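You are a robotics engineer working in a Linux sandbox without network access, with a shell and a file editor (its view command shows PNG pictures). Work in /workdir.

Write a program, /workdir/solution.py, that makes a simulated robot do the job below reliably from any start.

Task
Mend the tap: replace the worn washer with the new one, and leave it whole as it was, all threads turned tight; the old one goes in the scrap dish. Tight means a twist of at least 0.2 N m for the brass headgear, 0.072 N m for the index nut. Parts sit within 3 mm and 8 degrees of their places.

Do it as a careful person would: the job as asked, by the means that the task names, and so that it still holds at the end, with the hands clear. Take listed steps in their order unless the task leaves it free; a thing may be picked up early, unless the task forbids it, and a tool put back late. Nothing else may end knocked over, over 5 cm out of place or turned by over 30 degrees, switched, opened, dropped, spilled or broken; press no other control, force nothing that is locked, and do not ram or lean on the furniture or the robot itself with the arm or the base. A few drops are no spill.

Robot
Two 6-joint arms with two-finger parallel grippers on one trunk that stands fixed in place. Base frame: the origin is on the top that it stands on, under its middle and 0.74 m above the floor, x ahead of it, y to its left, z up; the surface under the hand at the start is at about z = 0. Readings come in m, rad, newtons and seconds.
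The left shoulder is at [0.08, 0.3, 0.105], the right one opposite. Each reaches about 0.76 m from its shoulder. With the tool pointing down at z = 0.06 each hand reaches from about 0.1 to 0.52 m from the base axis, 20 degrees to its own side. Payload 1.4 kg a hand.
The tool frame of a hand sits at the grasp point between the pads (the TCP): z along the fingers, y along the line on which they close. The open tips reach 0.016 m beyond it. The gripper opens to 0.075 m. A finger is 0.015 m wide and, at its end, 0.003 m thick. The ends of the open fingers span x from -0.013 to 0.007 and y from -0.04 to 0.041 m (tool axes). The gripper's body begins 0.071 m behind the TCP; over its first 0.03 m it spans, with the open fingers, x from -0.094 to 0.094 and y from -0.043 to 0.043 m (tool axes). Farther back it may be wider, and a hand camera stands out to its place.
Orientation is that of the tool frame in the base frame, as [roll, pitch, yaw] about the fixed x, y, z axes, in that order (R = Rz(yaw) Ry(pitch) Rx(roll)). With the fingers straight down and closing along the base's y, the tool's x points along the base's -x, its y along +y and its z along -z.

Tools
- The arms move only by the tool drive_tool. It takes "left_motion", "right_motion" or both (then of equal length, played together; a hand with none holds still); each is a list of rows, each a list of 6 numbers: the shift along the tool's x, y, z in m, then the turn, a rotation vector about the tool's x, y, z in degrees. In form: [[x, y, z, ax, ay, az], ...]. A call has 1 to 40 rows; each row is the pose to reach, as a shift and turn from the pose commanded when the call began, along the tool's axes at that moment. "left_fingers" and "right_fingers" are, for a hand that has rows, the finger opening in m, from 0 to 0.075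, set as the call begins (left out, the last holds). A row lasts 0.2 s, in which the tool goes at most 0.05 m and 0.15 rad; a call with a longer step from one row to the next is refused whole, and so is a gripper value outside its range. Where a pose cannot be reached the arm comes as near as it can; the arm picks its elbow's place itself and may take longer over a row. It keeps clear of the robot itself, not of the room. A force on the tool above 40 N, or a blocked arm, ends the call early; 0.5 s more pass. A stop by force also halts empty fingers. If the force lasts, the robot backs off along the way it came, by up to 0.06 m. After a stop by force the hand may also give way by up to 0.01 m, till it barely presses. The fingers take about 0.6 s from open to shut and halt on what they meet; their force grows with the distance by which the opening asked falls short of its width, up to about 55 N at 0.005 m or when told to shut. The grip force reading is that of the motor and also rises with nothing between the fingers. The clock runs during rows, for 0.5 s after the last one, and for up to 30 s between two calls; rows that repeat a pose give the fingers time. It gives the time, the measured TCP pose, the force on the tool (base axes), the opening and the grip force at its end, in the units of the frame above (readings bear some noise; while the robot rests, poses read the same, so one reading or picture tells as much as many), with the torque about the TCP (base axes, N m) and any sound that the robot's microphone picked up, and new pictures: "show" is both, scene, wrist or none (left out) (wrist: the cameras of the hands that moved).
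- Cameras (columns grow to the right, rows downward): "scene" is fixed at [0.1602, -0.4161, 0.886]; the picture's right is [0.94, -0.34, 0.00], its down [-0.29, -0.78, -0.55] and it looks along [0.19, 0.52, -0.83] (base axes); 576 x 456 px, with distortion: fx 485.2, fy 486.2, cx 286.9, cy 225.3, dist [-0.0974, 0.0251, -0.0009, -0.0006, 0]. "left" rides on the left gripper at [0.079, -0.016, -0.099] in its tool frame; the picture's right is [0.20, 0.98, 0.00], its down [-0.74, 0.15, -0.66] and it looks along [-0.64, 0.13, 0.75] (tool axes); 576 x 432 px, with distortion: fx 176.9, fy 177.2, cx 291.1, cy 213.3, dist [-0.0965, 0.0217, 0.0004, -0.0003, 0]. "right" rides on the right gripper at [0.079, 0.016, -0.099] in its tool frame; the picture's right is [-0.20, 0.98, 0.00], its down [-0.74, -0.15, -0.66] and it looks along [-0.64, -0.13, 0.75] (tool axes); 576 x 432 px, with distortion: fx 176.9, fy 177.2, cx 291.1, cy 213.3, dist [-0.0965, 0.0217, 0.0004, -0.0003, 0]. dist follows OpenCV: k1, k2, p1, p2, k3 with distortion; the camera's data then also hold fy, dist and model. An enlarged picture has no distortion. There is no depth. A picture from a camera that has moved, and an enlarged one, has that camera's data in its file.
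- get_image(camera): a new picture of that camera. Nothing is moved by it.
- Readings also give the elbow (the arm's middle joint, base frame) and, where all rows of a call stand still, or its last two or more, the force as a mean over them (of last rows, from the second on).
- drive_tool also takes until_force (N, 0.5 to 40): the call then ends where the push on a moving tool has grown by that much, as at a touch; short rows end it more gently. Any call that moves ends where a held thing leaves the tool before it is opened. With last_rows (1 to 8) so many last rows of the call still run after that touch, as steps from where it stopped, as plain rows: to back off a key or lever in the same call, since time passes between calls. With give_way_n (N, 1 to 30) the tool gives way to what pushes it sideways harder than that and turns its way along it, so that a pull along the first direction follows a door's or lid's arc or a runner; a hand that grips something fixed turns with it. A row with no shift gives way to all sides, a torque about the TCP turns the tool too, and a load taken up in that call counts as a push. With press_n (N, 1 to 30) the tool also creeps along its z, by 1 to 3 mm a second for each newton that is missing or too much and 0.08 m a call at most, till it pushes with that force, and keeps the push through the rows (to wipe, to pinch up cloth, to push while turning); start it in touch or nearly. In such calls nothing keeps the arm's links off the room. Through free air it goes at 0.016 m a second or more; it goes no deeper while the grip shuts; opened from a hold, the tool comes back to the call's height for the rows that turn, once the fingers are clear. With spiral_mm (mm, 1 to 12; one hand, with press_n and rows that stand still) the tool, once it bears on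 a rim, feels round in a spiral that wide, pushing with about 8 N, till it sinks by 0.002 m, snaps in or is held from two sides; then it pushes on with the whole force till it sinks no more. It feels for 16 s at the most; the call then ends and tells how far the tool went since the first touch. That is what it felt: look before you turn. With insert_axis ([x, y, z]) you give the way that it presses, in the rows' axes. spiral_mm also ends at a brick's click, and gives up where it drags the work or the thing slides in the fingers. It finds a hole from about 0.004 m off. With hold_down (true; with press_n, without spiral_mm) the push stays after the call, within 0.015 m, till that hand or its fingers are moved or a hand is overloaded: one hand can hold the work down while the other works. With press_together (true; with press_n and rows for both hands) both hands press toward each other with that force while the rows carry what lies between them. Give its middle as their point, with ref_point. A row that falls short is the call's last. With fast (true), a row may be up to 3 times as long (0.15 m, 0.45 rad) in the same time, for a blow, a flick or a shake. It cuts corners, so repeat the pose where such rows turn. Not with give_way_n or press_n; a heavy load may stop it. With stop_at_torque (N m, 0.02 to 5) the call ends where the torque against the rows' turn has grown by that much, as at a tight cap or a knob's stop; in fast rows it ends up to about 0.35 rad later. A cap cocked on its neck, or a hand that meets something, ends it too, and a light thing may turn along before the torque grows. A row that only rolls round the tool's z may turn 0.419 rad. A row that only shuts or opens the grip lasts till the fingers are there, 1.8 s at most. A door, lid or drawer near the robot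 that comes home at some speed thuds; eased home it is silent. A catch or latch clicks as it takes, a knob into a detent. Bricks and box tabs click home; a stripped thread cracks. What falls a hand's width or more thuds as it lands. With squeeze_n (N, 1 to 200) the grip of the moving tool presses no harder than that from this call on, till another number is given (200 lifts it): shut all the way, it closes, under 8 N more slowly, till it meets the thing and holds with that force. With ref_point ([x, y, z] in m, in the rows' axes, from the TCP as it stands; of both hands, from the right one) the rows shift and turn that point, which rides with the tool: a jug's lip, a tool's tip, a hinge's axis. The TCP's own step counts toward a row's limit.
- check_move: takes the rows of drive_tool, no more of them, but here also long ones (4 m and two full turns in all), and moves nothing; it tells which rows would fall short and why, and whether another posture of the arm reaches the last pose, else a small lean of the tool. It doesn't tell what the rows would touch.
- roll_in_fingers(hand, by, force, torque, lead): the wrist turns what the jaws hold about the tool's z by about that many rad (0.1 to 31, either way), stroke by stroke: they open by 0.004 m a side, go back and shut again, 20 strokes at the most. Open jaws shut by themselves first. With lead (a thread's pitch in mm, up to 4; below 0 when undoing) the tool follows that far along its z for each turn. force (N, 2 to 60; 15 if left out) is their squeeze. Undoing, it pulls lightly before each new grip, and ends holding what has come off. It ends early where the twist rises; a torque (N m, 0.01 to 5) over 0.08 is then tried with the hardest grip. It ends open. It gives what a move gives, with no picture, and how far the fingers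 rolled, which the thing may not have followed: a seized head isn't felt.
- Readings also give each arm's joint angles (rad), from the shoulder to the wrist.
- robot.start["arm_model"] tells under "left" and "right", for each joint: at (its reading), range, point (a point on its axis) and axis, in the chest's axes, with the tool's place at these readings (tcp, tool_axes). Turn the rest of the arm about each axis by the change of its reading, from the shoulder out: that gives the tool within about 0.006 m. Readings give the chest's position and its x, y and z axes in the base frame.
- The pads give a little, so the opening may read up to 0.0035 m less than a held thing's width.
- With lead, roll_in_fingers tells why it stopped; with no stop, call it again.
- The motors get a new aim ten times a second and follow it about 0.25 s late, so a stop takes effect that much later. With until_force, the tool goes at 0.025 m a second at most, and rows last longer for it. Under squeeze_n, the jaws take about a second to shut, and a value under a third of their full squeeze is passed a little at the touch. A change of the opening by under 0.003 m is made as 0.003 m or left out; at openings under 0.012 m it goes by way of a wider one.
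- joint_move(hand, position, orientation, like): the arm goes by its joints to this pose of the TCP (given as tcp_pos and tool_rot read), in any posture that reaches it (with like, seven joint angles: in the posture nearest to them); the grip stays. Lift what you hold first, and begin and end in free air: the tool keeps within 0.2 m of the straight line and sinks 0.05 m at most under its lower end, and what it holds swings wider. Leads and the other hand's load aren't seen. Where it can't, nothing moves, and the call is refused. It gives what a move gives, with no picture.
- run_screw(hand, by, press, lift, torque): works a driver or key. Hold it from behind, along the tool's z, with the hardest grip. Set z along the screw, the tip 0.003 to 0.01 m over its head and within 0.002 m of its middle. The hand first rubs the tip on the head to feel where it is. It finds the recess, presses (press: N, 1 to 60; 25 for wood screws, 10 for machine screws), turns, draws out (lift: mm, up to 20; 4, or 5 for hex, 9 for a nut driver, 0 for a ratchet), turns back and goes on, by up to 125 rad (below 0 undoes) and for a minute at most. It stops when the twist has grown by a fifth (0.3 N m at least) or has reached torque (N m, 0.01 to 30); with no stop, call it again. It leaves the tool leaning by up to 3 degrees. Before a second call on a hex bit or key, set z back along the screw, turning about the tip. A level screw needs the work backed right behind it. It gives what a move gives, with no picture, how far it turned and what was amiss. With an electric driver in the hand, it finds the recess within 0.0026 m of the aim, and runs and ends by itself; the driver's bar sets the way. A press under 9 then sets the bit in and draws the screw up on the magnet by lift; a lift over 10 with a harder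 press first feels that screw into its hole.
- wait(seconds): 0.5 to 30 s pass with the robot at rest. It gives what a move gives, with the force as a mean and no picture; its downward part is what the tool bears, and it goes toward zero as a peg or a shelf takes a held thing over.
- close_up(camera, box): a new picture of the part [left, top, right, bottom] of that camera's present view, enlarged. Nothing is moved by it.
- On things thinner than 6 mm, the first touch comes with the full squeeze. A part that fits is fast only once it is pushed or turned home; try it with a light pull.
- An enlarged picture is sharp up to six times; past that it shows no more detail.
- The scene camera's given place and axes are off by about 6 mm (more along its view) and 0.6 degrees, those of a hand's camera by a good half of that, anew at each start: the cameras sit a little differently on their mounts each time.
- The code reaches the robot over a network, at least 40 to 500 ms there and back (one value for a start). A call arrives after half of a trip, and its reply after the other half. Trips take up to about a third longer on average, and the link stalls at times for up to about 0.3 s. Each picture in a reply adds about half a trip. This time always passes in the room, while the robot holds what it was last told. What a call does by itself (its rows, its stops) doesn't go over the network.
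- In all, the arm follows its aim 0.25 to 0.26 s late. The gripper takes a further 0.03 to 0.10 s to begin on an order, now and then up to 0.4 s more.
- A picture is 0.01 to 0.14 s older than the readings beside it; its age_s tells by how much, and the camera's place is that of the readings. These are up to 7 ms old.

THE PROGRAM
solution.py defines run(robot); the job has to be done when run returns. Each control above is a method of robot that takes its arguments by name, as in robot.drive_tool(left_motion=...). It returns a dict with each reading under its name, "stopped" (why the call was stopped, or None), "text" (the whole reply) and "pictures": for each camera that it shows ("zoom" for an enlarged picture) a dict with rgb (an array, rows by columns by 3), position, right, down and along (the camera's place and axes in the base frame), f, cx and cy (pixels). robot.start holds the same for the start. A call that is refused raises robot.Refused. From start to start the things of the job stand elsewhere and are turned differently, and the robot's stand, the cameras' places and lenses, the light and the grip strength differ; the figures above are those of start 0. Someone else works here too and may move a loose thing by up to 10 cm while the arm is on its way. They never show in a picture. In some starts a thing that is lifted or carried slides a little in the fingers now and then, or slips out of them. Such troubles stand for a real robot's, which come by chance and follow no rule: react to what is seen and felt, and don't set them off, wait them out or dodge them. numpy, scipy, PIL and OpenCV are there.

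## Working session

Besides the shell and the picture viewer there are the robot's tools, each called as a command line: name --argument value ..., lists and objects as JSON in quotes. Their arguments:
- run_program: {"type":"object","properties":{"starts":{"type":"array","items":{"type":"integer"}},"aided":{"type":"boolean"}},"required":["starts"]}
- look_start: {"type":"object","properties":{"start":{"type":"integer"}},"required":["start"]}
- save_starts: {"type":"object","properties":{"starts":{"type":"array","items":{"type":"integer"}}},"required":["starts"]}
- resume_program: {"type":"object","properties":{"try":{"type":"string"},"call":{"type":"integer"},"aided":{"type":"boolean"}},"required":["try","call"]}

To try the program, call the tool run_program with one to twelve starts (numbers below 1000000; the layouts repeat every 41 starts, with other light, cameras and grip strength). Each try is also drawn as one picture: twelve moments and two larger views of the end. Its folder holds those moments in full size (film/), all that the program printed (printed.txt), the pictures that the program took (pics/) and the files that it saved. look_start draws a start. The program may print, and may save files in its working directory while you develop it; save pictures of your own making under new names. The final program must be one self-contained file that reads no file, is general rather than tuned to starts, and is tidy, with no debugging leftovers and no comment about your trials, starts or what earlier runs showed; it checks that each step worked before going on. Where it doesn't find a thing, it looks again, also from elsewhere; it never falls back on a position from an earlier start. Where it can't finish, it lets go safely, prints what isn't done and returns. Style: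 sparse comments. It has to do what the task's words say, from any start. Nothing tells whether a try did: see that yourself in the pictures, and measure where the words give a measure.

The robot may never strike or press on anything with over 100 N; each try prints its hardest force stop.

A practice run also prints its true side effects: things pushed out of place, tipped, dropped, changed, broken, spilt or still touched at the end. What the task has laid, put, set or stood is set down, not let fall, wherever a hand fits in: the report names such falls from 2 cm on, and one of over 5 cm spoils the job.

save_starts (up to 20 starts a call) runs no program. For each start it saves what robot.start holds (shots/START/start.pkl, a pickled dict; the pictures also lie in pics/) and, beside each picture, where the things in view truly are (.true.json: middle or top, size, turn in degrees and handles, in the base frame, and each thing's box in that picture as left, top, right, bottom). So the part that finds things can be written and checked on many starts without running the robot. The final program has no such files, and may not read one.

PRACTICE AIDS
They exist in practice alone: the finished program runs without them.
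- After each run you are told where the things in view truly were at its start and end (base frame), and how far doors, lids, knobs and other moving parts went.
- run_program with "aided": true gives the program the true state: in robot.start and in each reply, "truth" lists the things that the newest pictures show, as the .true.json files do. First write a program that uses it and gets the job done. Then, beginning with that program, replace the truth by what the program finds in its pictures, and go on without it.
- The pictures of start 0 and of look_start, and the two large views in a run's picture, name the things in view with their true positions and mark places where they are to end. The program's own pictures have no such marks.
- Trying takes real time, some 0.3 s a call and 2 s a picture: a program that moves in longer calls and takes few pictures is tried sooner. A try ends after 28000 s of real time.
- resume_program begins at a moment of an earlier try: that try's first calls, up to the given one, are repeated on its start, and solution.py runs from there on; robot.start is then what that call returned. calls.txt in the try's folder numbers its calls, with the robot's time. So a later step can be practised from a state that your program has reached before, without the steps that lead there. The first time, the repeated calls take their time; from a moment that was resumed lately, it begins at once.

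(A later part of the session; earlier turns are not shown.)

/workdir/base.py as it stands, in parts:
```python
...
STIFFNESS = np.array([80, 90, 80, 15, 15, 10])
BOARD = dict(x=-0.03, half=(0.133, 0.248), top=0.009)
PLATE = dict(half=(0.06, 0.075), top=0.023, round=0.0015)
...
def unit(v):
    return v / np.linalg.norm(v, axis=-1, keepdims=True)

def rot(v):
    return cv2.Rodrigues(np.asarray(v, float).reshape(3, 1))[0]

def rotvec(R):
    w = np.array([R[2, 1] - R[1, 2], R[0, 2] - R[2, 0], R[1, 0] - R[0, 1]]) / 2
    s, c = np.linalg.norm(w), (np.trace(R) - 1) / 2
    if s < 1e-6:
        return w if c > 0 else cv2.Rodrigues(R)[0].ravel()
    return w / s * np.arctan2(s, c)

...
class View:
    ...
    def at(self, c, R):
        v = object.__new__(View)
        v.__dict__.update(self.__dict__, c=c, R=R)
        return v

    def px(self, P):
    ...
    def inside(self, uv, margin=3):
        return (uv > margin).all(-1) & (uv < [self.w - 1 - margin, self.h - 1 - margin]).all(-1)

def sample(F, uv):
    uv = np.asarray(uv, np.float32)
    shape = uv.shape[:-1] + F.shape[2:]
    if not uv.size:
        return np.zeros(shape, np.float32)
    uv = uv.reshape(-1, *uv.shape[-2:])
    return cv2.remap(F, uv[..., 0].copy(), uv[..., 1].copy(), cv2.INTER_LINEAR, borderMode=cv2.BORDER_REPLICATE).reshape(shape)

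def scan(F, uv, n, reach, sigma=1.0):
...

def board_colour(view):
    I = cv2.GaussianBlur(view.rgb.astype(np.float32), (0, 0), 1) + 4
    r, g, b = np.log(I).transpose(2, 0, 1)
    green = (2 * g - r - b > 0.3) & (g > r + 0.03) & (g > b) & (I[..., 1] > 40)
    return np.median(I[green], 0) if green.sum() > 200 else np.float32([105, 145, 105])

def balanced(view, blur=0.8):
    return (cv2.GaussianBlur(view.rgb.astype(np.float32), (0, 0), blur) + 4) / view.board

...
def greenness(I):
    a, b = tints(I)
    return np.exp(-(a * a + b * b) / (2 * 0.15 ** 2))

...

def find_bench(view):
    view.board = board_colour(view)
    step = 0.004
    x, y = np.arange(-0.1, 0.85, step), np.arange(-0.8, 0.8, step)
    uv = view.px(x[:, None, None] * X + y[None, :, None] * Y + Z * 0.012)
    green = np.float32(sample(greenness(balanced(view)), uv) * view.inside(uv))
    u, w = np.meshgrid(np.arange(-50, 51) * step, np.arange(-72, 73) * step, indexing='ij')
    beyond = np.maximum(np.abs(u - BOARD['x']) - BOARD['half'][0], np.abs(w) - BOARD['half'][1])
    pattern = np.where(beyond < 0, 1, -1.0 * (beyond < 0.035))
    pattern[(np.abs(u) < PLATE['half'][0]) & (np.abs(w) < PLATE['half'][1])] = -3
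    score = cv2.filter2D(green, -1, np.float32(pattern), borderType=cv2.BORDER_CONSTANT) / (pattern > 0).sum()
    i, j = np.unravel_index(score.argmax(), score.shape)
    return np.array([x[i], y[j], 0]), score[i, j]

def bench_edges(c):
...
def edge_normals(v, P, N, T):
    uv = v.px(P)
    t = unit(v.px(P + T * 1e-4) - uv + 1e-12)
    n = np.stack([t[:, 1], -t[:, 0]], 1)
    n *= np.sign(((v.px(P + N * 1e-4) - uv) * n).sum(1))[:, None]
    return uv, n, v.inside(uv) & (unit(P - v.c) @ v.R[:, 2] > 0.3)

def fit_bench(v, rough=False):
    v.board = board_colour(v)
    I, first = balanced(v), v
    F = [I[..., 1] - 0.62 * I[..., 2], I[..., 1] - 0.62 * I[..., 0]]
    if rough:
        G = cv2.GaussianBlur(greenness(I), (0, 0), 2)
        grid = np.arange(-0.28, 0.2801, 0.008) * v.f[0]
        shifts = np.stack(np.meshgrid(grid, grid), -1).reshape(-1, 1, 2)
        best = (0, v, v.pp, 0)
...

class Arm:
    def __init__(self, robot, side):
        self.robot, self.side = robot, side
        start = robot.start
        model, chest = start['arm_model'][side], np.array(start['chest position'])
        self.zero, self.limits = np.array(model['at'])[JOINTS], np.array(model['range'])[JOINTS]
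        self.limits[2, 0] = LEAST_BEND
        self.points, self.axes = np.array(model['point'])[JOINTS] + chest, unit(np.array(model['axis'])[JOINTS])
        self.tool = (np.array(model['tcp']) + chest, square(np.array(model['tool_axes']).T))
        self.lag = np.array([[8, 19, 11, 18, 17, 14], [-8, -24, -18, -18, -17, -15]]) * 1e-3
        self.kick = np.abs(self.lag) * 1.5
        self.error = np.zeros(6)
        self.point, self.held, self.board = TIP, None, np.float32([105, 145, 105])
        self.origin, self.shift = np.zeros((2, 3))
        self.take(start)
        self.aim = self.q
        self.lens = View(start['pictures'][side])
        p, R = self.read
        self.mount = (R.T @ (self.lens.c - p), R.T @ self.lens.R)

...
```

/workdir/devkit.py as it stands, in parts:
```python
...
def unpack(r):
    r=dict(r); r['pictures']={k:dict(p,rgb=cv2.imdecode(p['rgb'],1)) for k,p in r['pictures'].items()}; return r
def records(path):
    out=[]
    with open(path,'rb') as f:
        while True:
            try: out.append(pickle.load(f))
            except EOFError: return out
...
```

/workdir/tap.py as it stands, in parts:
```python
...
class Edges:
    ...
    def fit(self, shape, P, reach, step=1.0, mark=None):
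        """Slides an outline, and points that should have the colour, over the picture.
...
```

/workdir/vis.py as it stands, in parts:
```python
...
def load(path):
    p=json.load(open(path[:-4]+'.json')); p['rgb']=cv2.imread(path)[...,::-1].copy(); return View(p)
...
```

View /workdir/pics/sheet.png

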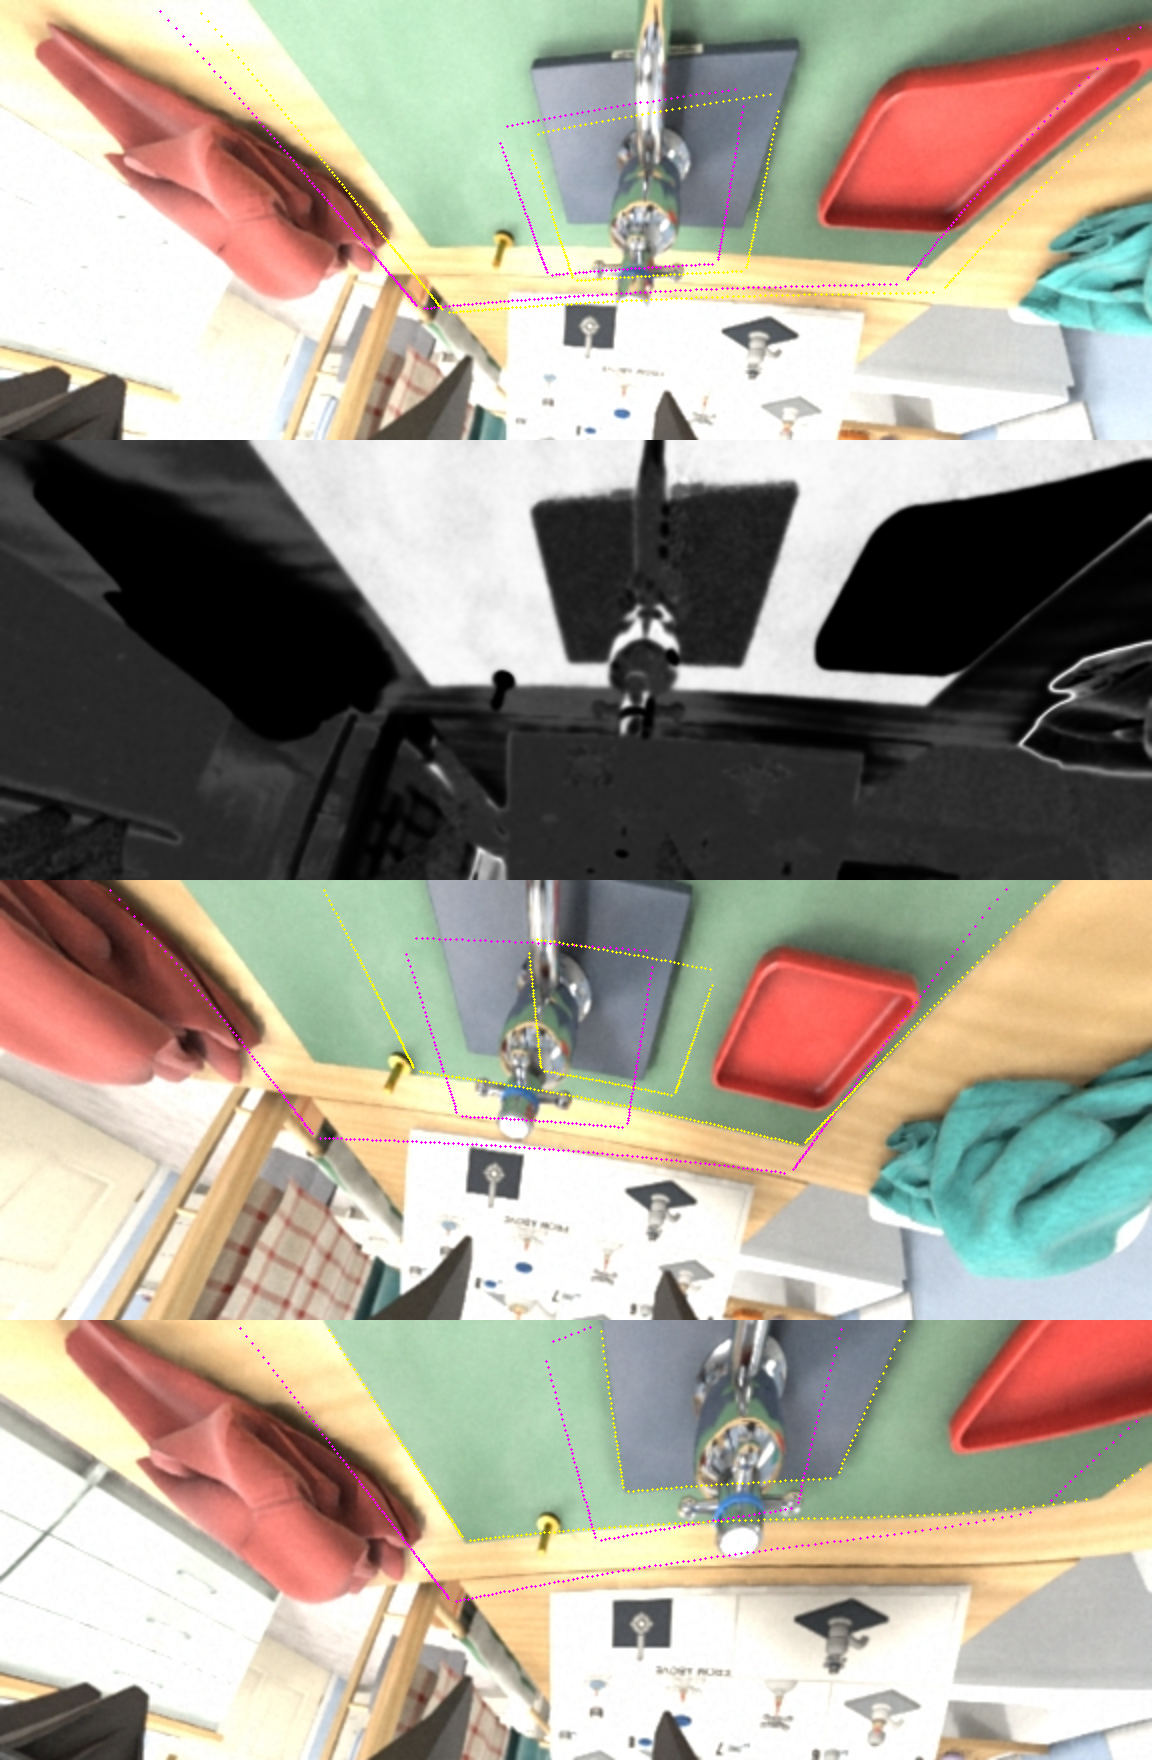

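```bash
cd /workdir && cp base.py base_v5.py && cp tap.py tap_v5.py && python - <<'E'
s=open('base.py').read()
a=s.index('def fit_bench'); b=s.index('class Arm')
new='''def fit_bench(v, first=None):
    """The camera's pose at which the edges of plate and board fit; `first` is the reading, if that is far off."""
    rough, first = first is not None, first or v
    v.board = board_colour(v)
    I = balanced(v)
    F = [I[..., 1] - 0.62 * I[..., 2], I[..., 1] - 0.62 * I[..., 0]]
    for reach in [10] * rough + [10, 6, 4] + [3] * rough + [2, 2]:
        P, N, T, kind = bench_edges(v.c)
        uv, n, ok = edge_normals(v, P, N, T)
        ok &= kind < 2
        P, kind, uv, n = P[ok], kind[ok], uv[ok], n[ok]
        offset, strength = np.zeros((2, len(P)))
        for k in set(kind):
            offset[kind == k], strength[kind == k] = scan(F[k], uv[kind == k], n[kind == k], reach)
        e = uv + n * offset[:, None]
        out, ins = np.log(sample(I, e + n * 4)), np.log(sample(I, e - n * 4))
        good = (strength > 0.015) & (np.abs(out[:, 1] - out[:, 0]) < 0.15) & (np.abs(out[:, 1] - out[:, 2]) < 0.17)
        good &= np.where(kind == 0, ins[:, 2] - ins[:, 1], ins[:, 0] - ins[:, 1]) > 0.25
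        P, n, e = P[good], n[good], e[good]
        for _ in range(3):
            def residual(x):
                return ((v.at(v.c + x[:3], rot(x[3:]) @ v.R).px(P) - e) * n).sum(1)
            r = residual(np.zeros(6))
            J = np.array([(residual(d * 1e-5) - r) / 1e-5 for d in np.eye(6)]).T
            w = 1 / (1 + (r / (reach * 0.25)) ** 2)
            prior = np.repeat([1e3, 30] if rough else [3e4, 700], 3)
            moved = np.r_[v.c - first.c, rotvec(v.R @ first.R.T)]
            H = J.T @ (J * w[:, None]) + np.diag(prior)
            x = -np.linalg.solve(H, J.T @ (w * r) + prior * moved)
            v = v.at(v.c + x[:3], rot(x[3:]) @ v.R)
    v.support = np.bincount(kind[good][np.abs(r) < 0.7], minlength=2)
    v.visible = np.bincount(kind, minlength=2)
    return v

def seek_bench(v):
    """Like fit_bench, for a camera that may be turned by up to about 15 degrees from its reading."""
    v.board = board_colour(v)
    green = cv2.GaussianBlur(np.float32(greenness(balanced(v))), (0, 0), 2.5)
    P, N, T, _ = (a[::4] for a in bench_edges(v.c))
    d = unit(P - v.c)
    n = unit(np.cross(T, d))
    n *= np.sign((n * N).sum(1))[:, None] * 0.025
    turns = np.radians(list(product(range(-15, 16), range(-15, 16), range(-12, 13, 3))))
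    Q = v.R @ Rotation.from_rotvec(turns).as_matrix() @ v.R.T
    outer, inner = (v.px(v.c + (d + side * n) @ Q) for side in (1, -1))
    shown = v.inside(outer, 0) & v.inside(inner, 0) & (d @ v.R[:, 2] > 0.3)
    score, fits = ((sample(green, outer) - sample(green, inner)) * shown).sum(1), []
    for _ in range(4):
        k = score.argmax()
        fits.append(fit_bench(v.at(v.c, Q[k] @ v.R), v))
        score[np.linalg.norm(turns - turns[k], axis=1) < 0.07] = -np.inf
    return max(fits, key=lambda fit: fit.support.sum())

'''
open('base.py','w').write(s[:a]+new+s[b:])
E
cat > t15.py <<'E'
"""collects the first views (hand in find_tap, eye in watch) of all runs, with the old fit"""
import sys,os,glob,pickle; sys.path.insert(0,'/workdir')
from devkit import *
import base_v5 as B
from scipy.spatial.transform import Rotation
out=[]; seen=set()
for run in sorted(glob.glob('runs/0[23]*_start*/log.pkl'),reverse=True):
    st=run.split('start')[1].split('/')[0]
    if st in seen: continue
    R=records(run)
    T={t['name']:t for t in R[0][2].get('truth') or []}
    for n,k,r in R[:12]:
        for t in r.get('truth') or []: T[t['name']]=t
    if 'index nut' not in T: continue
    o=np.r_[T['index nut']['centre'][:2],0]; seen.add(st); cnt={'left':0,'right':0}
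    for i,(n,k,r) in enumerate(R[:45]):
        if n=='get_image' and k['camera'] in cnt and cnt[k['camera']]<(3 if st=='83' else 1):
            cnt[k['camera']]+=1
            p=unpack(r)['pictures'][k['camera']]; p=dict(p,position=np.array(p['position'])-o)
            out.append((st,k['camera'],i,p))
pickle.dump(out,open('views/first.pkl','wb')); print(len(out),len(seen))
E
python t15.py
cat > t16.py <<'E'
import sys,pickle,time; sys.path.insert(0,'/workdir')
from base import *
import base_v5 as B
np.set_printoptions(precision=1,suppress=True,linewidth=200)
for st,cam,i,p in pickle.load(open('views/first.pkl','rb')):
    v=View(p); t=time.process_time(); o=seek_bench(v); t=time.process_time()-t
    b=B.fit_bench(B.View(p),True)
    print(st,cam,i,o.support,o.visible,(o.c-v.c)*1000,np.degrees(rotvec(v.R.T@o.R)),'| old',b.support,f'{np.linalg.norm(b.c-o.c)*1000:.1f} mm  t {t:.1f}')
E
python t16.py
```

```text
83 41
84 left 6 [ 41 205] [120 263] [-7.3 -1.6 -1.3] [-0.6 -0.   1.5] | old 246 0.1 mm  t 0.6
84 right 13 [ 51 191] [ 80 282] [-9.  14.  -2.1] [-3.9 -1.2 -0. ] | old 243 0.0 mm  t 0.5
83 left 6 [ 8 57] [120 220] [ -8.2 -13.2   2.9] [-7.7  1.7 -4.4] | old 2 11.5 mm  t 0.4
83 left 8 [  0 142] [115 210] [-12.8  -2.2  -1.5] [-8.7  0.9 -4.9] | old 127 107.9 mm  t 0.4
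83 left 10 [63 82] [ 97 167] [-15.3  -8.5  -2.3] [-8.7  1.  -4.5] | old 145 0.0 mm  t 0.4
82 left 6 [ 35 237] [120 270] [-1.2 -3.8 -0.5] [-0.5  2.1 -0.8] | old 272 0.1 mm  t 0.5
82 right 13 [ 52 235] [ 80 319] [ 4.2  3.4 -2. ] [ 1.2 -0.6  2.4] | old 288 0.0 mm  t 0.4
60 left 6 [ 97 231] [120 260] [ 1.8 10.2  1.1] [ 1.9 -1.7  1.6] | old 328 0.0 mm  t 0.4
60 right 13 [ 52 241] [ 80 320] [-11.4   4.7   1.3] [-2.5 -1.3 -0.5] | old 293 0.0 mm  t 0.4
59 left 6 [ 87 228] [120 265] [ 6.8  2.  -0.2] [ 1.5  0.7 -0.5] | old 315 0.0 mm  t 0.5
59 right 13 [ 45 253] [ 80 331] [13.7 -8.3 -3.5] [ 3.3  1.9 -0.5] | old 298 0.0 mm  t 0.5
58 left 6 [ 38 240] [120 261] [-7.1 -3.   0.3] [-1.2  0.3  1.7] | old 277 0.0 mm  t 0.5
58 right 13 [ 44 248] [ 80 317] [ 5.3 -2.3 -0.9] [0.8 1.1 0. ] | old 292 0.0 mm  t 0.4
42 left 6 [ 94 164] [120 220] [-15.2 -12.1  -4.3] [-8.4  0.3 -4.2] | old 258 0.0 mm  t 0.4
42 right 13 [ 50 212] [ 80 286] [3.  4.1 2.4] [-0.2  1.5 -0.4] | old 263 0.1 mm  t 0.4
54 left 6 [69 54] [120 235] [-8.  -3.2 -7.6] [-4.7 -0.7  1.9] | old 122 0.1 mm  t 0.4
54 right 17 [ 49 232] [ 80 325] [-7.3 -1.8  0.3] [ 0.3 -2.8  2.9] | old 281 0.0 mm  t 0.4
57 left 6 [ 76 230] [120 275] [-2.6 -5.6  1.4] [ 0.3  1.8 -1. ] | old 306 0.0 mm  t 0.5
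57 right 13 [ 52 247] [ 80 321] [-0.5 -3.   1.9] [ 0.4 -0.1 -1. ] | old 299 0.1 mm  t 0.4
56 left 6 [ 53 276] [120 302] [ 4.8 10.6  0.5] [ 5.1  3.1 -2.8] | old 329 0.0 mm  t 0.4
56 right 13 [ 51 255] [ 80 336] [ 3.3 -7.9 -1.6] [ 1.5 -0.9 -2.7] | old 306 0.1 mm  t 0.4
55 left 6 [ 74 219] [120 257] [-6.6 -5.6  2. ] [-0.1  0.7 -3.5] | old 293 0.0 mm  t 0.5
55 right 13 [ 51 199] [ 80 283] [-7.5 11.5 -1.8] [-3.7 -0.2 -2.7] | old 250 0.1 mm  t 0.5
53 left 6 [ 95 202] [120 257] [-12.  -23.   -5.6] [-4.8  4.7 -4.9] | old 295 0.0 mm  t 0.4
53 right 13 [ 52 196] [ 80 272] [-3.5 11.2 -1.7] [-2.8 -0.7 -1.4] | old 248 0.0 mm  t 0.4
52 left 6 [101 241] [120 259] [ 3.7 -3.4 -3.8] [-1.3  1.8  2.3] | old 342 0.0 mm  t 0.5
52 right 13 [ 52 237] [ 80 318] [-5.5 12.1 -4.9] [-0.2 -2.8  0.9] | old 289 0.0 mm  t 0.4
51 left 6 [ 99 238] [120 253] [ 1.5  2.2 -1.5] [ 1.  -0.2  2. ] | old 337 0.0 mm  t 0.4
51 right 13 [ 54 247] [ 80 330] [11.  -0.3 -1.2] [ 2.1  1.8 -1.1] | old 301 0.0 mm  t 0.4
50 left 6 [101 214] [120 264] [ 0.   4.5 -4.5] [-0.2 -0.5  1.6] | old 315 0.0 mm  t 0.5
50 right 13 [ 50 243] [ 80 331] [12.8 -3.8 -1.3] [ 1.4  2.9 -2.1] | old 293 0.0 mm  t 0.4
49 left 6 [ 70 236] [120 256] [ -0.9 -10.   -6.5] [-1.5  1.6  1.5] | old 306 0.0 mm  t 0.4
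49 right 13 [ 51 238] [ 80 318] [ 4.8 -0.9  1.4] [ 1.8  0.3 -1.1] | old 288 0.0 mm  t 0.5
48 left 6 [ 65 196] [120 255] [ 4.9  4.7 -2. ] [ 0.9 -0.5  0.9] | old 260 0.0 mm  t 0.6
48 right 13 [ 53 278] [ 80 349] [  2.8 -10.2   1.6] [ 4.2 -1.1  1.9] | old 331 0.0 mm  t 0.5
47 left 6 [ 36 222] [120 284] [-8.1 -3.8  1.2] [ 0.9  2.  -1.7] | old 256 0.0 mm  t 0.5
47 right 13 [ 51 240] [ 80 332] [ 5.  -8.9  0.1] [1.9 1.6 0.5] | old 290 0.0 mm  t 0.5
44 left 6 [  1 235] [120 278] [ 6.3  4.3 -1.9] [1.9 0.3 2.6] | old 236 0.0 mm  t 0.5
44 right 13 [ 40 253] [ 80 337] [ 4.7 -0.2 -2. ] [ 2.4 -1.1  0.9] | old 293 0.0 mm  t 0.4
46 left 6 [ 43 174] [120 252] [-2.3  4.7 -0.4] [ 0.7 -0.7  2.3] | old 216 0.0 mm  t 0.4
46 right 13 [ 40 269] [ 80 344] [-4.4 -7.3  0.6] [ 3.  -1.9  5. ] | old 309 0.0 mm  t 0.4
45 left 6 [ 65 229] [120 267] [ 7.3  3.4 -0.1] [3.8 1.8 1. ] | old 292 0.0 mm  t 0.4
45 right 13 [ 42 277] [ 80 355] [  8.9 -16.4  -1.3] [4.6 0.6 4.2] | old 319 0.0 mm  t 0.4
43 left 6 [101  51] [120 248] [ 1.5 -2.1 -4.2] [-0.9 -0.1  1.7] | old 150 0.0 mm  t 0.4
43 right 17 [ 51 202] [ 80 284] [-12.7  15.4  -0.4] [-3.4 -1.4 -0.7] | old 253 0.0 mm  t 0.4
18 left 6 [ 57 217] [120 266] [-3.8  0.6 -2.4] [ 1.   0.9 -0.7] | old 274 0.0 mm  t 0.4
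18 right 13 [ 53 244] [ 80 326] [12.9 -2.1 -1.2] [ 3.5  2.1 -0.5] | old 297 0.0 mm  t 0.4
17 left 6 [102 243] [120 273] [-0.5 -5.5  0.5] [-0.9 -0.1  1.5] | old 345 0.0 mm  t 0.4
17 right 13 [ 52 249] [ 80 329] [ 3.4 -6.9 -2.1] [1.7 0.8 0.4] | old 301 0.0 mm  t 0.4
3 left 6 [ 27 197] [120 272] [ 7.6  3.2 -1.4] [1.6 0.6 3.1] | old 224 0.1 mm  t 0.4
3 right 13 [ 50 234] [ 80 333] [ 1.8  4.1 -4.9] [ 1.9 -0.6  0.9] | old 283 0.0 mm  t 0.4
2 left 6 [ 52 222] [120 277] [-8.2 -2.8  4.1] [-0.4  0.5  1.9] | old 273 0.1 mm  t 0.4
2 right 13 [ 51 213] [ 80 294] [-12.2   6.3   4. ] [-3.7 -0.8  0.2] | old 264 0.1 mm  t 0.4
8 left 6 [ 55 259] [120 277] [-2.1 -3.7 -3.9] [-1.4  1.3  0.8] | old 314 0.0 mm  t 0.4
8 right 13 [ 52 236] [ 80 325] [ 5.4 -0.3 -4.3] [ 1.9  0.6 -0.3] | old 288 0.0 mm  t 0.4
7 left 6 [ 20 198] [120 263] [-0.6  2.  -2. ] [ 1.5 -0.7  1. ] | old 218 0.0 mm  t 0.4
7 right 13 [ 52 262] [ 80 334] [ 5.2  0.2 -2.1] [ 4.5 -0.8  2.1] | old 314 0.0 mm  t 0.4
6 left 6 [ 46 209] [120 273] [-5.6 -5.3  1.1] [ 0.8  1.6 -2.2] | old 254 0.0 mm  t 0.4
6 right 13 [ 51 240] [ 80 319] [ 7.8 -5.8  3.1] [2.3 1.5 0.6] | old 291 0.0 mm  t 0.4
15 left 6 [ 47 264] [120 296] [ 1.3 11.4  6.2] [ 5.2  3.5 -2.9] | old 311 0.0 mm  t 0.4
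15 right 13 [ 53 248] [ 80 325] [ 6.7  6.4 -1.6] [ 2.2 -0.  -2.4] | old 300 0.0 mm  t 0.4
13 left 6 [ 68 217] [120 264] [-5.2 -2.9 -4.2] [-2.6 -0.5  1.6] | old 284 0.0 mm  t 0.4
13 right 17 [ 50 253] [ 80 336] [-12.4  -3.6   2.4] [-0.4 -2.5  2.9] | old 303 0.0 mm  t 0.4
11 left 6 [ 92 249] [120 261] [-8.5 -6.   0.4] [-1.8  2.   3.1] | old 339 0.0 mm  t 0.4
11 right 13 [ 50 244] [ 80 322] [-5.3  5.8 -4.8] [ 0.3 -3.3  0.5] | old 294 0.0 mm  t 0.4
10 left 6 [ 63 259] [120 274] [-1.1  4.3 -1.2] [1.5 0.2 1.5] | old 322 0.0 mm  t 0.4
10 right 13 [ 45 239] [ 80 325] [11.2 -1.2 -1.8] [ 2.   2.  -1.3] | old 284 0.0 mm  t 0.4
1 left 6 [ 63 169] [120 226] [-13.5 -11.7   0.2] [-8.1  0.7 -4.6] | old 232 0.0 mm  t 0.4
1 right 13 [ 53 226] [ 80 301] [-1.3 -2.4 -3.1] [ 0.1  1.2 -0.1] | old 279 0.0 mm  t 0.3
0 left 6 [ 77 260] [120 277] [-11.4  -0.8   1.7] [-0.6  1.8 -0.4] | old 336 0.0 mm  t 0.4
0 right 13 [ 50 253] [ 80 323] [-0.1 -5.9  1. ] [ 0.8 -0.3  2.9] | old 303 0.0 mm  t 0.4
5 left 6 [ 44 210] [120 260] [-5.9  5.2  2.5] [ 1.4 -0.9  3. ] | old 253 0.1 mm  t 0.4
5 right 13 [ 49 259] [ 80 336] [ 2.  -4.2  1.6] [ 2.7 -1.7  5.6] | old 308 0.0 mm  t 0.4
9 left 6 [ 21 195] [120 247] [-3.5  3.   0.1] [-0.2 -0.8  2.1] | old 216 0.0 mm  t 0.4
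9 right 17 [ 41 233] [ 80 307] [15.9 -1.6 -3.2] [ 1.7  2.8 -2.1] | old 274 0.0 mm  t 0.4
4 left 6 [ 93 251] [120 286] [ 7.1  4.4 -3.2] [3.6 2.2 1.2] | old 344 0.0 mm  t 0.4
4 right 13 [ 52 262] [ 80 342] [ 12.5 -11.    2.6] [4.4 0.4 4.2] | old 313 0.0 mm  t 0.4
16 left 6 [ 40 231] [120 279] [-0.8  0.9 -2.1] [ 0.2  1.9 -1. ] | old 270 0.0 mm  t 0.4
16 right 13 [ 47 241] [ 80 321] [-0.1 -0.2  3.9] [ 0.4  0.2 -1.5] | old 288 0.0 mm  t 0.3
14 left 6 [ 99 232] [120 246] [-4.3 -6.  -5.7] [-0.   0.4 -3.3] | old 331 0.0 mm  t 0.4
14 right 13 [ 51 211] [ 80 295] [-9.8 10.2 -0.6] [-4.2  0.  -2.5] | old 262 0.0 mm  t 0.4
12 left 6 [ 73 201] [120 238] [-12.4 -24.2  -2.6] [-5.4  4.6 -4.6] | old 274 0.1 mm  t 0.4
12 right 13 [ 51 210] [ 80 289] [-11.9   2.    3.7] [-3.1 -0.7 -1. ] | old 261 0.0 mm  t 0.4
```

```bash
cd /workdir && cat > t17.py <<'E'
import sys,pickle,time; sys.path.insert(0,'/workdir')
from base import *
np.set_printoptions(precision=2,suppress=True,linewidth=200)
for st,cam,i,p in pickle.load(open('views/first.pkl','rb')):
    if cam!='left' or st not in '83 54 43 44 7 9 3 84 52 17'.split(): continue
    v=seek_bench(View(p)); I=balanced(v)
    P,N,T,kind=bench_edges(v.c); uv,n,ok=edge_normals(v,P,N,T)
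    F = [I[..., 1] - 0.62 * I[..., 2], I[..., 1] - 0.62 * I[..., 0]]
    line=f'{st} {v.support} board {v.board.astype(int)} sat {np.log(v.board[1]/v.board[[2,0]])}'
    for k in (0,1):
        m=ok&(kind==k); off,s=scan(F[k],uv[m],n[m],2); e=uv[m]+n[m]*off[:,None]
        out,ins=np.log(sample(I,e+n[m]*4)),np.log(sample(I,e-n[m]*4))
        c=2-2*k
        line+=f'\n    kind {k}: str {np.mean(s>0.015):.2f} gr {np.mean(np.abs(out[:,1]-out[:,0])<0.15):.2f} gb {np.mean(np.abs(out[:,1]-out[:,2])<0.17):.2f} ins {np.percentile(ins[:,c]-ins[:,1],[15,50,85])} diff {np.percentile(ins[:,c]-ins[:,1]-out[:,c]+out[:,1],[15,50,85])} close {np.mean(np.abs(off)<0.7):.2f}'
    print(line)
E
python t17.py
```

```text
84 [ 41 205] board [109 134 107] sat [0.22 0.2 ]
    kind 0: str 0.88 gr 0.86 gb 0.94 ins [0.22 0.24 0.26] diff [0.22 0.27 0.29] close 0.47
    kind 1: str 0.97 gr 0.79 gb 0.97 ins [0.42 0.43 0.44] diff [0.1  0.38 0.4 ] close 0.80
83 [ 8 57] board [168 213 181] sat [0.17 0.24]
    kind 0: str 0.88 gr 0.88 gb 0.97 ins [0.22 0.23 0.25] diff [0.21 0.25 0.26] close 0.28
    kind 1: str 0.80 gr 0.76 gb 0.97 ins [0.24 0.25 0.4 ] diff [-0.02  0.18  0.27] close 0.61
83 [  0 142] board [143 189 162] sat [0.15 0.28]
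    kind 0: str 0.58 gr 0.86 gb 1.00 ins [0.2  0.21 0.22] diff [0.19 0.24 0.26] close 0.56
    kind 1: str 0.93 gr 0.78 gb 0.96 ins [0.28 0.4  0.47] diff [0.09 0.22 0.38] close 0.84
83 [63 82] board [164 199 166] sat [0.18 0.2 ]
    kind 0: str 0.92 gr 0.91 gb 0.97 ins [0.22 0.26 0.27] diff [0.18 0.25 0.27] close 0.87
    kind 1: str 0.92 gr 0.93 gb 0.95 ins [0.2  0.26 0.38] diff [0.18 0.24 0.37] close 0.65
54 [69 54] board [160 170 125] sat [0.3  0.06]
    kind 0: str 0.93 gr 0.86 gb 0.95 ins [0.24 0.27 0.28] diff [0.2  0.26 0.28] close 0.82
    kind 1: str 0.59 gr 0.84 gb 0.98 ins [0.13 0.25 0.38] diff [0.03 0.18 0.34] close 0.37
52 [101 241] board [122 149 120] sat [0.21 0.2 ]
    kind 0: str 0.93 gr 0.86 gb 0.94 ins [0.27 0.28 0.3 ] diff [0.24 0.29 0.32] close 0.90
    kind 1: str 0.96 gr 0.96 gb 0.98 ins [0.34 0.38 0.4 ] diff [0.32 0.37 0.4 ] close 0.93
44 [  1 235] board [135 161 133] sat [0.19 0.18]
    kind 0: str 0.65 gr 0.86 gb 0.99 ins [0.21 0.22 0.23] diff [0.19 0.22 0.26] close 0.48
    kind 1: str 0.96 gr 0.88 gb 0.99 ins [0.33 0.38 0.41] diff [0.26 0.36 0.39] close 0.93
43 [101  51] board [161 197 157] sat [0.23 0.2 ]
    kind 0: str 0.93 gr 0.88 gb 0.94 ins [0.26 0.28 0.29] diff [0.23 0.28 0.31] close 0.91
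    kind 1: str 0.69 gr 0.80 gb 0.97 ins [0.2  0.22 0.29] diff [-0.05  0.18  0.27] close 0.36
17 [102 243] board [134 159 123] sat [0.26 0.18]
    kind 0: str 0.93 gr 0.87 gb 0.91 ins [0.26 0.28 0.29] diff [0.22 0.27 0.31] close 0.88
    kind 1: str 0.95 gr 0.94 gb 0.96 ins [0.35 0.39 0.41] diff [0.33 0.39 0.4 ] close 0.90
3 [ 27 197] board [134 152 109] sat [0.33 0.12]
    kind 0: str 0.75 gr 0.87 gb 0.93 ins [0.21 0.23 0.26] diff [0.18 0.23 0.28] close 0.61
    kind 1: str 0.96 gr 0.93 gb 0.99 ins [0.31 0.38 0.39] diff [0.24 0.35 0.38] close 0.77
7 [ 20 198] board [126 164 143] sat [0.14 0.27]
    kind 0: str 0.88 gr 0.86 gb 0.99 ins [0.21 0.24 0.25] diff [0.23 0.27 0.28] close 0.58
    kind 1: str 0.95 gr 0.78 gb 0.97 ins [0.3  0.41 0.43] diff [0.02 0.35 0.4 ] close 0.78
9 [ 21 195] board [122 150 128] sat [0.15 0.2 ]
    kind 0: str 0.66 gr 0.85 gb 0.93 ins [0.2  0.22 0.26] diff [0.19 0.23 0.27] close 0.50
    kind 1: str 0.97 gr 0.86 gb 0.99 ins [0.36 0.4  0.41] diff [0.2  0.35 0.39] close 0.89
```

```bash
cd /workdir && ls shots | tr '\n' ' '; ls views | tr '\n' ' '; cat > t18.py <<'E'
import sys,os,glob,pickle; sys.path.insert(0,'/workdir')
from devkit import *
from base import *
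np.set_printoptions(precision=2,suppress=True,linewidth=200)
if not os.path.exists('views/scenes.pkl'):
    out={}
    for run in sorted(glob.glob('runs/0[23]*_start*/log.pkl'),reverse=True):
        st=int(run.split('start')[1].split('/')[0])
        if st in out: continue
        R=records(run); T={}
        for n,k,r in R[:12]:
            for t in r.get('truth') or []: T[t['name']]=t
        if 'index nut' in T: out[st]=(unpack(R[0][2])['pictures']['scene'],np.r_[T['index nut']['centre'][:2],0])
    pickle.dump(out,open('views/scenes.pkl','wb'))
for st,(p,o) in sorted(pickle.load(open('views/scenes.pkl','rb')).items()):
    v=View(p); P,s=find_bench(v)
    pts=o+np.array([[x,y,0.009] for x in (-0.14,-0.12,-0.1) for y in np.arange(-0.2,0.2,0.02)])
    c=np.median(sample(v.rgb.astype(np.float32)+4,v.px(pts)[None])[0],0)
    print(st,(P-o)[:2]*1000,round(float(s),2),v.board.astype(int),c.astype(int),np.log(v.board/c)[[0,2]]-np.log(v.board/c)[1], np.log(c[1]**2/c[0]/c[2]).round(2))
E
python t18.py
```

```text
0 1 10 11 12 13 14 15 16 17 18 19 2 3 4 5 6 7 8 9 033_start42.pkl 033_start43.pkl 033_start45.pkl 033_start46.pkl 034_start44.pkl 034_start47.pkl 034_start48.pkl 034_start50.pkl 036_start42.pkl first.pkl 0 [1. 4.] 0.71 [105 134 112] [104 134 112] [0. 0.] 0.43
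1 [ 1. 16.] 0.64 [110 137 109] [112 139 110] [-0.01  0.01] 0.45
2 [-15.   4.] 0.7 [115 143 119] [114 141 117] [-0.01  0.01] 0.4
3 [-3. -2.] 0.72 [116 132  96] [117 133  96] [-0.  0.] 0.45
4 [ 1. 12.] 0.56 [111 139 113] [112 139 113] [-0. -0.] 0.42
5 [ 5. -4.] 0.6 [127 137 105] [130 137 104] [-0.02  0.01] 0.33
6 [-15.   8.] 0.59 [119 149 124] [118 146 119] [-0.01  0.03] 0.41
7 [1. 0.] 0.59 [104 137 118] [ 95 127 110] [ 0.02 -0.01] 0.43
8 [-15.  12.] 0.64 [112 137 108] [112 137 107] [-0.  0.] 0.45
9 [15.  4.] 0.64 [124 149 117] [126 149 117] [-0.02  0.  ] 0.41
10 [-5.  2.] 0.69 [111 137 116] [111 138 116] [0.01 0.01] 0.39
11 [ -9. -10.] 0.68 [114 140 111] [113 138 109] [-0.01  0.  ] 0.43
12 [1. 4.] 0.54 [ 96 116  92] [ 95 116  91] [0.   0.01] 0.43
13 [-17. -12.] 0.61 [120 142 111] [120 142 108] [-0.    0.03] 0.44
14 [-21. -10.] 0.66 [123 141 106] [119 137 103] [0.   0.01] 0.42
15 [3. 2.] 0.72 [117 139 106] [119 139 107] [-0.01 -0.  ] 0.42
16 [-7.  2.] 0.69 [128 148 121] [130 150 122] [-0.01  0.  ] 0.35
17 [-11.   8.] 0.77 [108 136 108] [105 133 106] [ 0.01 -0.  ] 0.46
18 [ 5. -2.] 0.61 [116 142 112] [117 141 112] [-0.01 -0.  ] 0.42
42 [13.  8.] 0.67 [117 146 123] [120 147 124] [-0.01  0.  ] 0.38
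43 [ 9. 20.] 0.57 [134 156 119] [139 161 120] [-0.    0.02] 0.44
44 [-7. -2.] 0.61 [119 151 130] [121 152 129] [-0.01  0.  ] 0.39
45 [ 9. -8.] 0.7 [114 140 111] [116 142 112] [-0. -0.] 0.43
46 [  9. -12.] 0.58 [138 160 125] [139 159 121] [-0.02  0.02] 0.4
47 [-15.  -4.] 0.68 [141 159 121] [142 159 121] [-0.01  0.  ] 0.39
48 [ 5. -4.] 0.64 [111 136 104] [113 137 103] [-0.01  0.02] 0.48
49 [1. 4.] 0.65 [106 131 101] [109 133 103] [-0.01 -0.01] 0.45
50 [ -9. -16.] 0.64 [128 148 112] [126 145 108] [-0.01  0.01] 0.43
51 [  3. -14.] 0.66 [ 96 124 106] [ 94 123 105] [0.01 0.  ] 0.41
52 [-5. -2.] 0.73 [135 165 136] [131 163 132] [0.01 0.01] 0.42
53 [-3. 24.] 0.57 [136 154 123] [131 150 119] [0.01 0.01] 0.36
54 [ 7. -4.] 0.6 [123 144 116] [129 147 116] [-0.02  0.02] 0.37
55 [7. 6.] 0.71 [123 153 125] [124 155 126] [0. 0.] 0.42
56 [-5. 14.] 0.71 [110 130  99] [111 131 101] [ 0. -0.] 0.43
57 [-7.  2.] 0.7 [127 152 118] [126 150 117] [0. 0.] 0.43
58 [ 1. -4.] 0.63 [131 159 132] [132 160 133] [-0. -0.] 0.37
59 [ 1. 10.] 0.59 [122 150 119] [125 153 121] [-0.  0.] 0.44
60 [-21.  -8.] 0.66 [113 133 100] [114 137 102] [0.01 0.01] 0.47
82 [-3.  0.] 0.69 [121 147 115] [125 151 119] [-0.01 -0.  ] 0.43
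83 [1. 0.] 0.49 [104 132 108] [109 135 109] [-0.02  0.01] 0.42
84 [-3. 16.] 0.6 [108 127  98] [110 129  99] [-0.01 -0.  ] 0.41
```

```bash
cd /workdir && python - <<'E'
s=open('base.py').read()
a=s.index('def board_colour'); b=s.index('def balanced')
s=s[:a]+'''def board_colour(view, placed=True):
    """The green of the board, taken from where it should show or, if its place is not known, from everywhere."""
    I = cv2.GaussianBlur(view.rgb.astype(np.float32), (0, 0), 1) + 4
    if placed:
        x, y = (np.arange(-half, half, 0.006) for half in BOARD['half'])
        uv = view.px((x[:, None, None] + BOARD['x']) * X + y[None, :, None] * Y + Z * BOARD['top'])
        I = sample(I, uv)[view.inside(uv)]
    r, g, b = np.log(I).reshape(-1, 3).T
    green = (2 * g - r - b > (0.22 if placed else 0.27)) & (g > r) & (g > b) & (g > np.log(40))
    return np.median(I.reshape(-1, 3)[green], 0) if green.sum() > 50 else GREEN

'''+s[b:]
s=s.replace("def find_bench(view):\n    view.board = board_colour(view)","def find_bench(view):\n    view.board = board_colour(view, False)")
s=s.replace("TIP, None, np.float32([105, 145, 105])","TIP, None, GREEN")
s=s.replace("BOARD = dict(","GREEN = np.float32([115, 142, 115])\nBOARD = dict(",1)
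s=s.replace("ins[:, 0] - ins[:, 1]) > 0.25","ins[:, 0] - ins[:, 1]) > 0.15")
open('base.py','w').write(s)
E
python t16.py | awk '{print}' | grep left | cut -c1-120; python t18.py | awk '{print $0}' | cut -c1-30 | tr '\n' ';'
```

```text
84 left 6 [ 78 197] [120 262] [-5.9  1.5 -1.4] [-0.4 -0.4  1.3] | old 246 3.3 mm  t 0.5
83 left 6 [ 76 148] [120 222] [-18.1  -8.1  -3.8] [-9.4  0.9 -4.5] | old 2 17.7 mm  t 0.4
83 left 8 [ 59 128] [115 210] [-14.7  -0.   -2.7] [-9.   0.6 -5. ] | old 127 107.4 mm  t 0.4
83 left 10 [ 80 118] [ 97 166] [-16.3  -4.9  -3.2] [-9.   0.5 -4.8] | old 145 3.8 mm  t 0.4
82 left 6 [ 67 235] [120 269] [-0.9 -3.1 -0.5] [-0.5  2.  -0.8] | old 272 0.7 mm  t 0.4
60 left 6 [101 231] [120 260] [ 1.8 10.2  1.1] [ 1.9 -1.7  1.6] | old 328 0.0 mm  t 0.4
59 left 6 [ 96 233] [120 265] [ 6.9  2.  -0.2] [ 1.5  0.7 -0.5] | old 315 0.2 mm  t 0.4
58 left 6 [ 69 237] [120 261] [-5.6 -0.   0.4] [-1.1  0.1  1.5] | old 277 3.3 mm  t 0.4
42 left 6 [100 162] [120 220] [-15.2 -11.8  -4.4] [-8.4  0.3 -4.3] | old 258 0.3 mm  t 0.3
54 left 6 [88 83] [120 236] [-12.   -0.6  -8.7] [-5.3 -1.   1.9] | old 122 4.8 mm  t 0.3
57 left 6 [ 84 230] [120 275] [-2.5 -5.5  1.4] [ 0.3  1.8 -1. ] | old 306 0.1 mm  t 0.3
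56 left 6 [ 65 275] [120 302] [ 4.8 10.7  0.5] [ 5.1  3.1 -2.8] | old 329 0.2 mm  t 0.3
55 left 6 [ 93 221] [120 257] [-6.4 -4.8  1.8] [-0.1  0.6 -3.6] | old 293 0.8 mm  t 0.4
53 left 6 [101 201] [120 257] [-12.  -22.9  -5.7] [-4.8  4.7 -4.9] | old 295 0.1 mm  t 0.3
52 left 6 [103 241] [120 259] [ 3.8 -3.4 -3.7] [-1.3  1.8  2.3] | old 342 0.0 mm  t 0.3
51 left 6 [101 242] [120 253] [ 1.6  2.2 -1.5] [ 1.  -0.2  2. ] | old 337 0.1 mm  t 0.3
50 left 6 [102 216] [120 264] [ 0.   4.6 -4.5] [-0.2 -0.5  1.6] | old 315 0.0 mm  t 0.4
49 left 6 [ 74 237] [120 256] [-0.8 -9.9 -6.5] [-1.5  1.5  1.5] | old 306 0.1 mm  t 0.5
48 left 6 [ 96 195] [120 255] [ 5.5  5.6 -2.1] [ 1.  -0.6  0.9] | old 260 1.1 mm  t 0.4
47 left 6 [ 71 214] [120 284] [-6.8 -0.   1. ] [ 0.9  1.7 -2. ] | old 256 4.0 mm  t 0.4
44 left 6 [ 66 237] [120 279] [ 7.1  6.5 -2.1] [1.9 0.1 2.5] | old 236 2.3 mm  t 0.4
46 left 6 [ 93 160] [120 252] [-1.2  5.9 -0.4] [ 0.8 -0.8  2.1] | old 216 1.6 mm  t 0.4
45 left 6 [ 73 229] [120 267] [ 7.5  4.3 -0.3] [3.8 1.7 0.9] | old 292 0.9 mm  t 0.4
43 left 6 [ 97 144] [120 248] [ 0.9 -0.9 -3.2] [-0.9 -0.2  1.4] | old 150 1.7 mm  t 0.4
18 left 6 [ 71 214] [120 265] [-3.4  1.3 -2.4] [ 1.1  0.9 -0.7] | old 274 0.8 mm  t 0.4
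17 left 6 [103 243] [120 273] [-0.4 -5.5  0.5] [-0.9 -0.1  1.5] | old 345 0.0 mm  t 0.4
3 left 6 [ 77 193] [120 272] [ 8.   4.4 -1.5] [1.5 0.5 3. ] | old 224 1.2 mm  t 0.4
2 left 6 [ 89 222] [120 277] [-7.2 -1.1  4.1] [-0.4  0.3  1.8] | old 273 2.0 mm  t 0.3
8 left 6 [ 66 260] [120 277] [-2.  -3.5 -3.9] [-1.4  1.3  0.8] | old 314 0.2 mm  t 0.4
7 left 6 [ 83 200] [120 263] [ 0.4  3.4 -2. ] [ 1.6 -0.8  0.9] | old 218 1.8 mm  t 0.4
6 left 6 [104 208] [120 272] [-4.8 -4.2  1.1] [ 0.8  1.5 -2.3] | old 254 1.3 mm  t 0.4
15 left 6 [ 78 264] [120 296] [ 1.5 12.9  5.8] [ 5.1  3.3 -2.9] | old 311 1.5 mm  t 0.4
13 left 6 [ 87 216] [120 264] [-4.9 -2.  -4.3] [-2.7 -0.5  1.5] | old 284 0.9 mm  t 0.4
11 left 6 [ 96 248] [120 261] [-8.5 -6.   0.4] [-1.8  2.   3.1] | old 339 0.0 mm  t 0.4
10 left 6 [ 68 258] [120 274] [-1.1  4.1 -1.2] [1.5 0.2 1.6] | old 322 0.2 mm  t 0.4
1 left 6 [102 171] [120 226] [-13.5 -10.8  -0.2] [-8.2  0.6 -4.7] | old 232 1.0 mm  t 0.4
0 left 6 [ 83 259] [120 277] [-11.4  -0.6   1.6] [-0.6  1.8 -0.4] | old 336 0.3 mm  t 0.4
5 left 6 [ 71 207] [120 260] [-4.6  8.3  2.7] [ 1.5 -1.3  2.8] | old 253 3.2 mm  t 0.4
9 left 6 [ 61 188] [120 247] [-2.6  5.3  0.1] [-0.1 -1.   1.9] | old 216 2.5 mm  t 0.5
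4 left 6 [ 95 258] [120 286] [ 7.1  4.4 -3.2] [3.6 2.2 1.2] | old 344 0.0 mm  t 0.4
16 left 6 [ 68 230] [120 278] [-0.3  2.1 -2.2] [ 0.2  1.8 -1.1] | old 270 1.3 mm  t 0.5
14 left 6 [100 232] [120 246] [-4.3 -6.  -5.6] [-0.   0.4 -3.3] | old 331 0.0 mm  t 0.6
12 left 6 [ 74 201] [120 238] [-12.4 -24.2  -2.6] [-5.4  4.6 -4.6] | old 274 0.0 mm  t 0.5
0 [1. 4.] 0.71 [105 134 112] [;1 [ 1. 16.] 0.64 [110 137 109];2 [-15.   4.] 0.7 [115 143 119;3 [-3. -2.] 0.72 [116 132  96];4 [ 1. 12.] 0.56 [111 139 113];5 [ 5. -4.] 0.61 [127 136 104];6 [-15.   8.] 0.59 [119 148 12;7 [1. 0.] 0.59 [104 136 117] [;8 [-15.  12.] 0.64 [112 137 10;9 [15.  4.] 0.64 [124 149 117];10 [-5.  2.] 0.69 [111 136 116;11 [ -9. -10.] 0.68 [114 140 1;12 [1. 4.] 0.54 [ 96 116  92] ;13 [-17. -12.] 0.61 [120 143 1;14 [-21. -10.] 0.66 [123 140 1;15 [3. 2.] 0.72 [117 139 106] ;16 [-7.  2.] 0.69 [128 148 120;17 [-11.   8.] 0.77 [108 136 1;18 [ 5. -2.] 0.61 [116 142 112;42 [13.  8.] 0.67 [117 146 123;43 [ 9. 20.] 0.56 [134 156 118;44 [-7. -2.] 0.61 [119 151 129;45 [ 9. -8.] 0.7 [114 140 111];46 [  9. -12.] 0.58 [138 160 1;47 [-15.  -4.] 0.68 [141 158 1;48 [ 5. -4.] 0.64 [111 136 104;49 [1. 4.] 0.65 [106 131 101] ;50 [ -9. -16.] 0.64 [128 148 1;51 [  3. -14.] 0.66 [ 96 123 1;52 [-5. -2.] 0.73 [135 165 136;53 [-3. 24.] 0.57 [137 154 124;54 [ 7. -4.] 0.6 [123 144 116];55 [7. 6.] 0.7 [123 153 125] [;56 [-5. 14.] 0.71 [110 129  99;57 [-7.  2.] 0.7 [127 152 117];58 [ 1. -4.] 0.63 [131 159 132;59 [ 1. 10.] 0.59 [122 150 118;60 [-21.  -8.] 0.66 [113 133 1;82 [-3.  0.] 0.69 [120 147 115;83 [1. 0.] 0.49 [104 132 107] ;84 [-3. 16.] 0.6 [108 127  97];
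```

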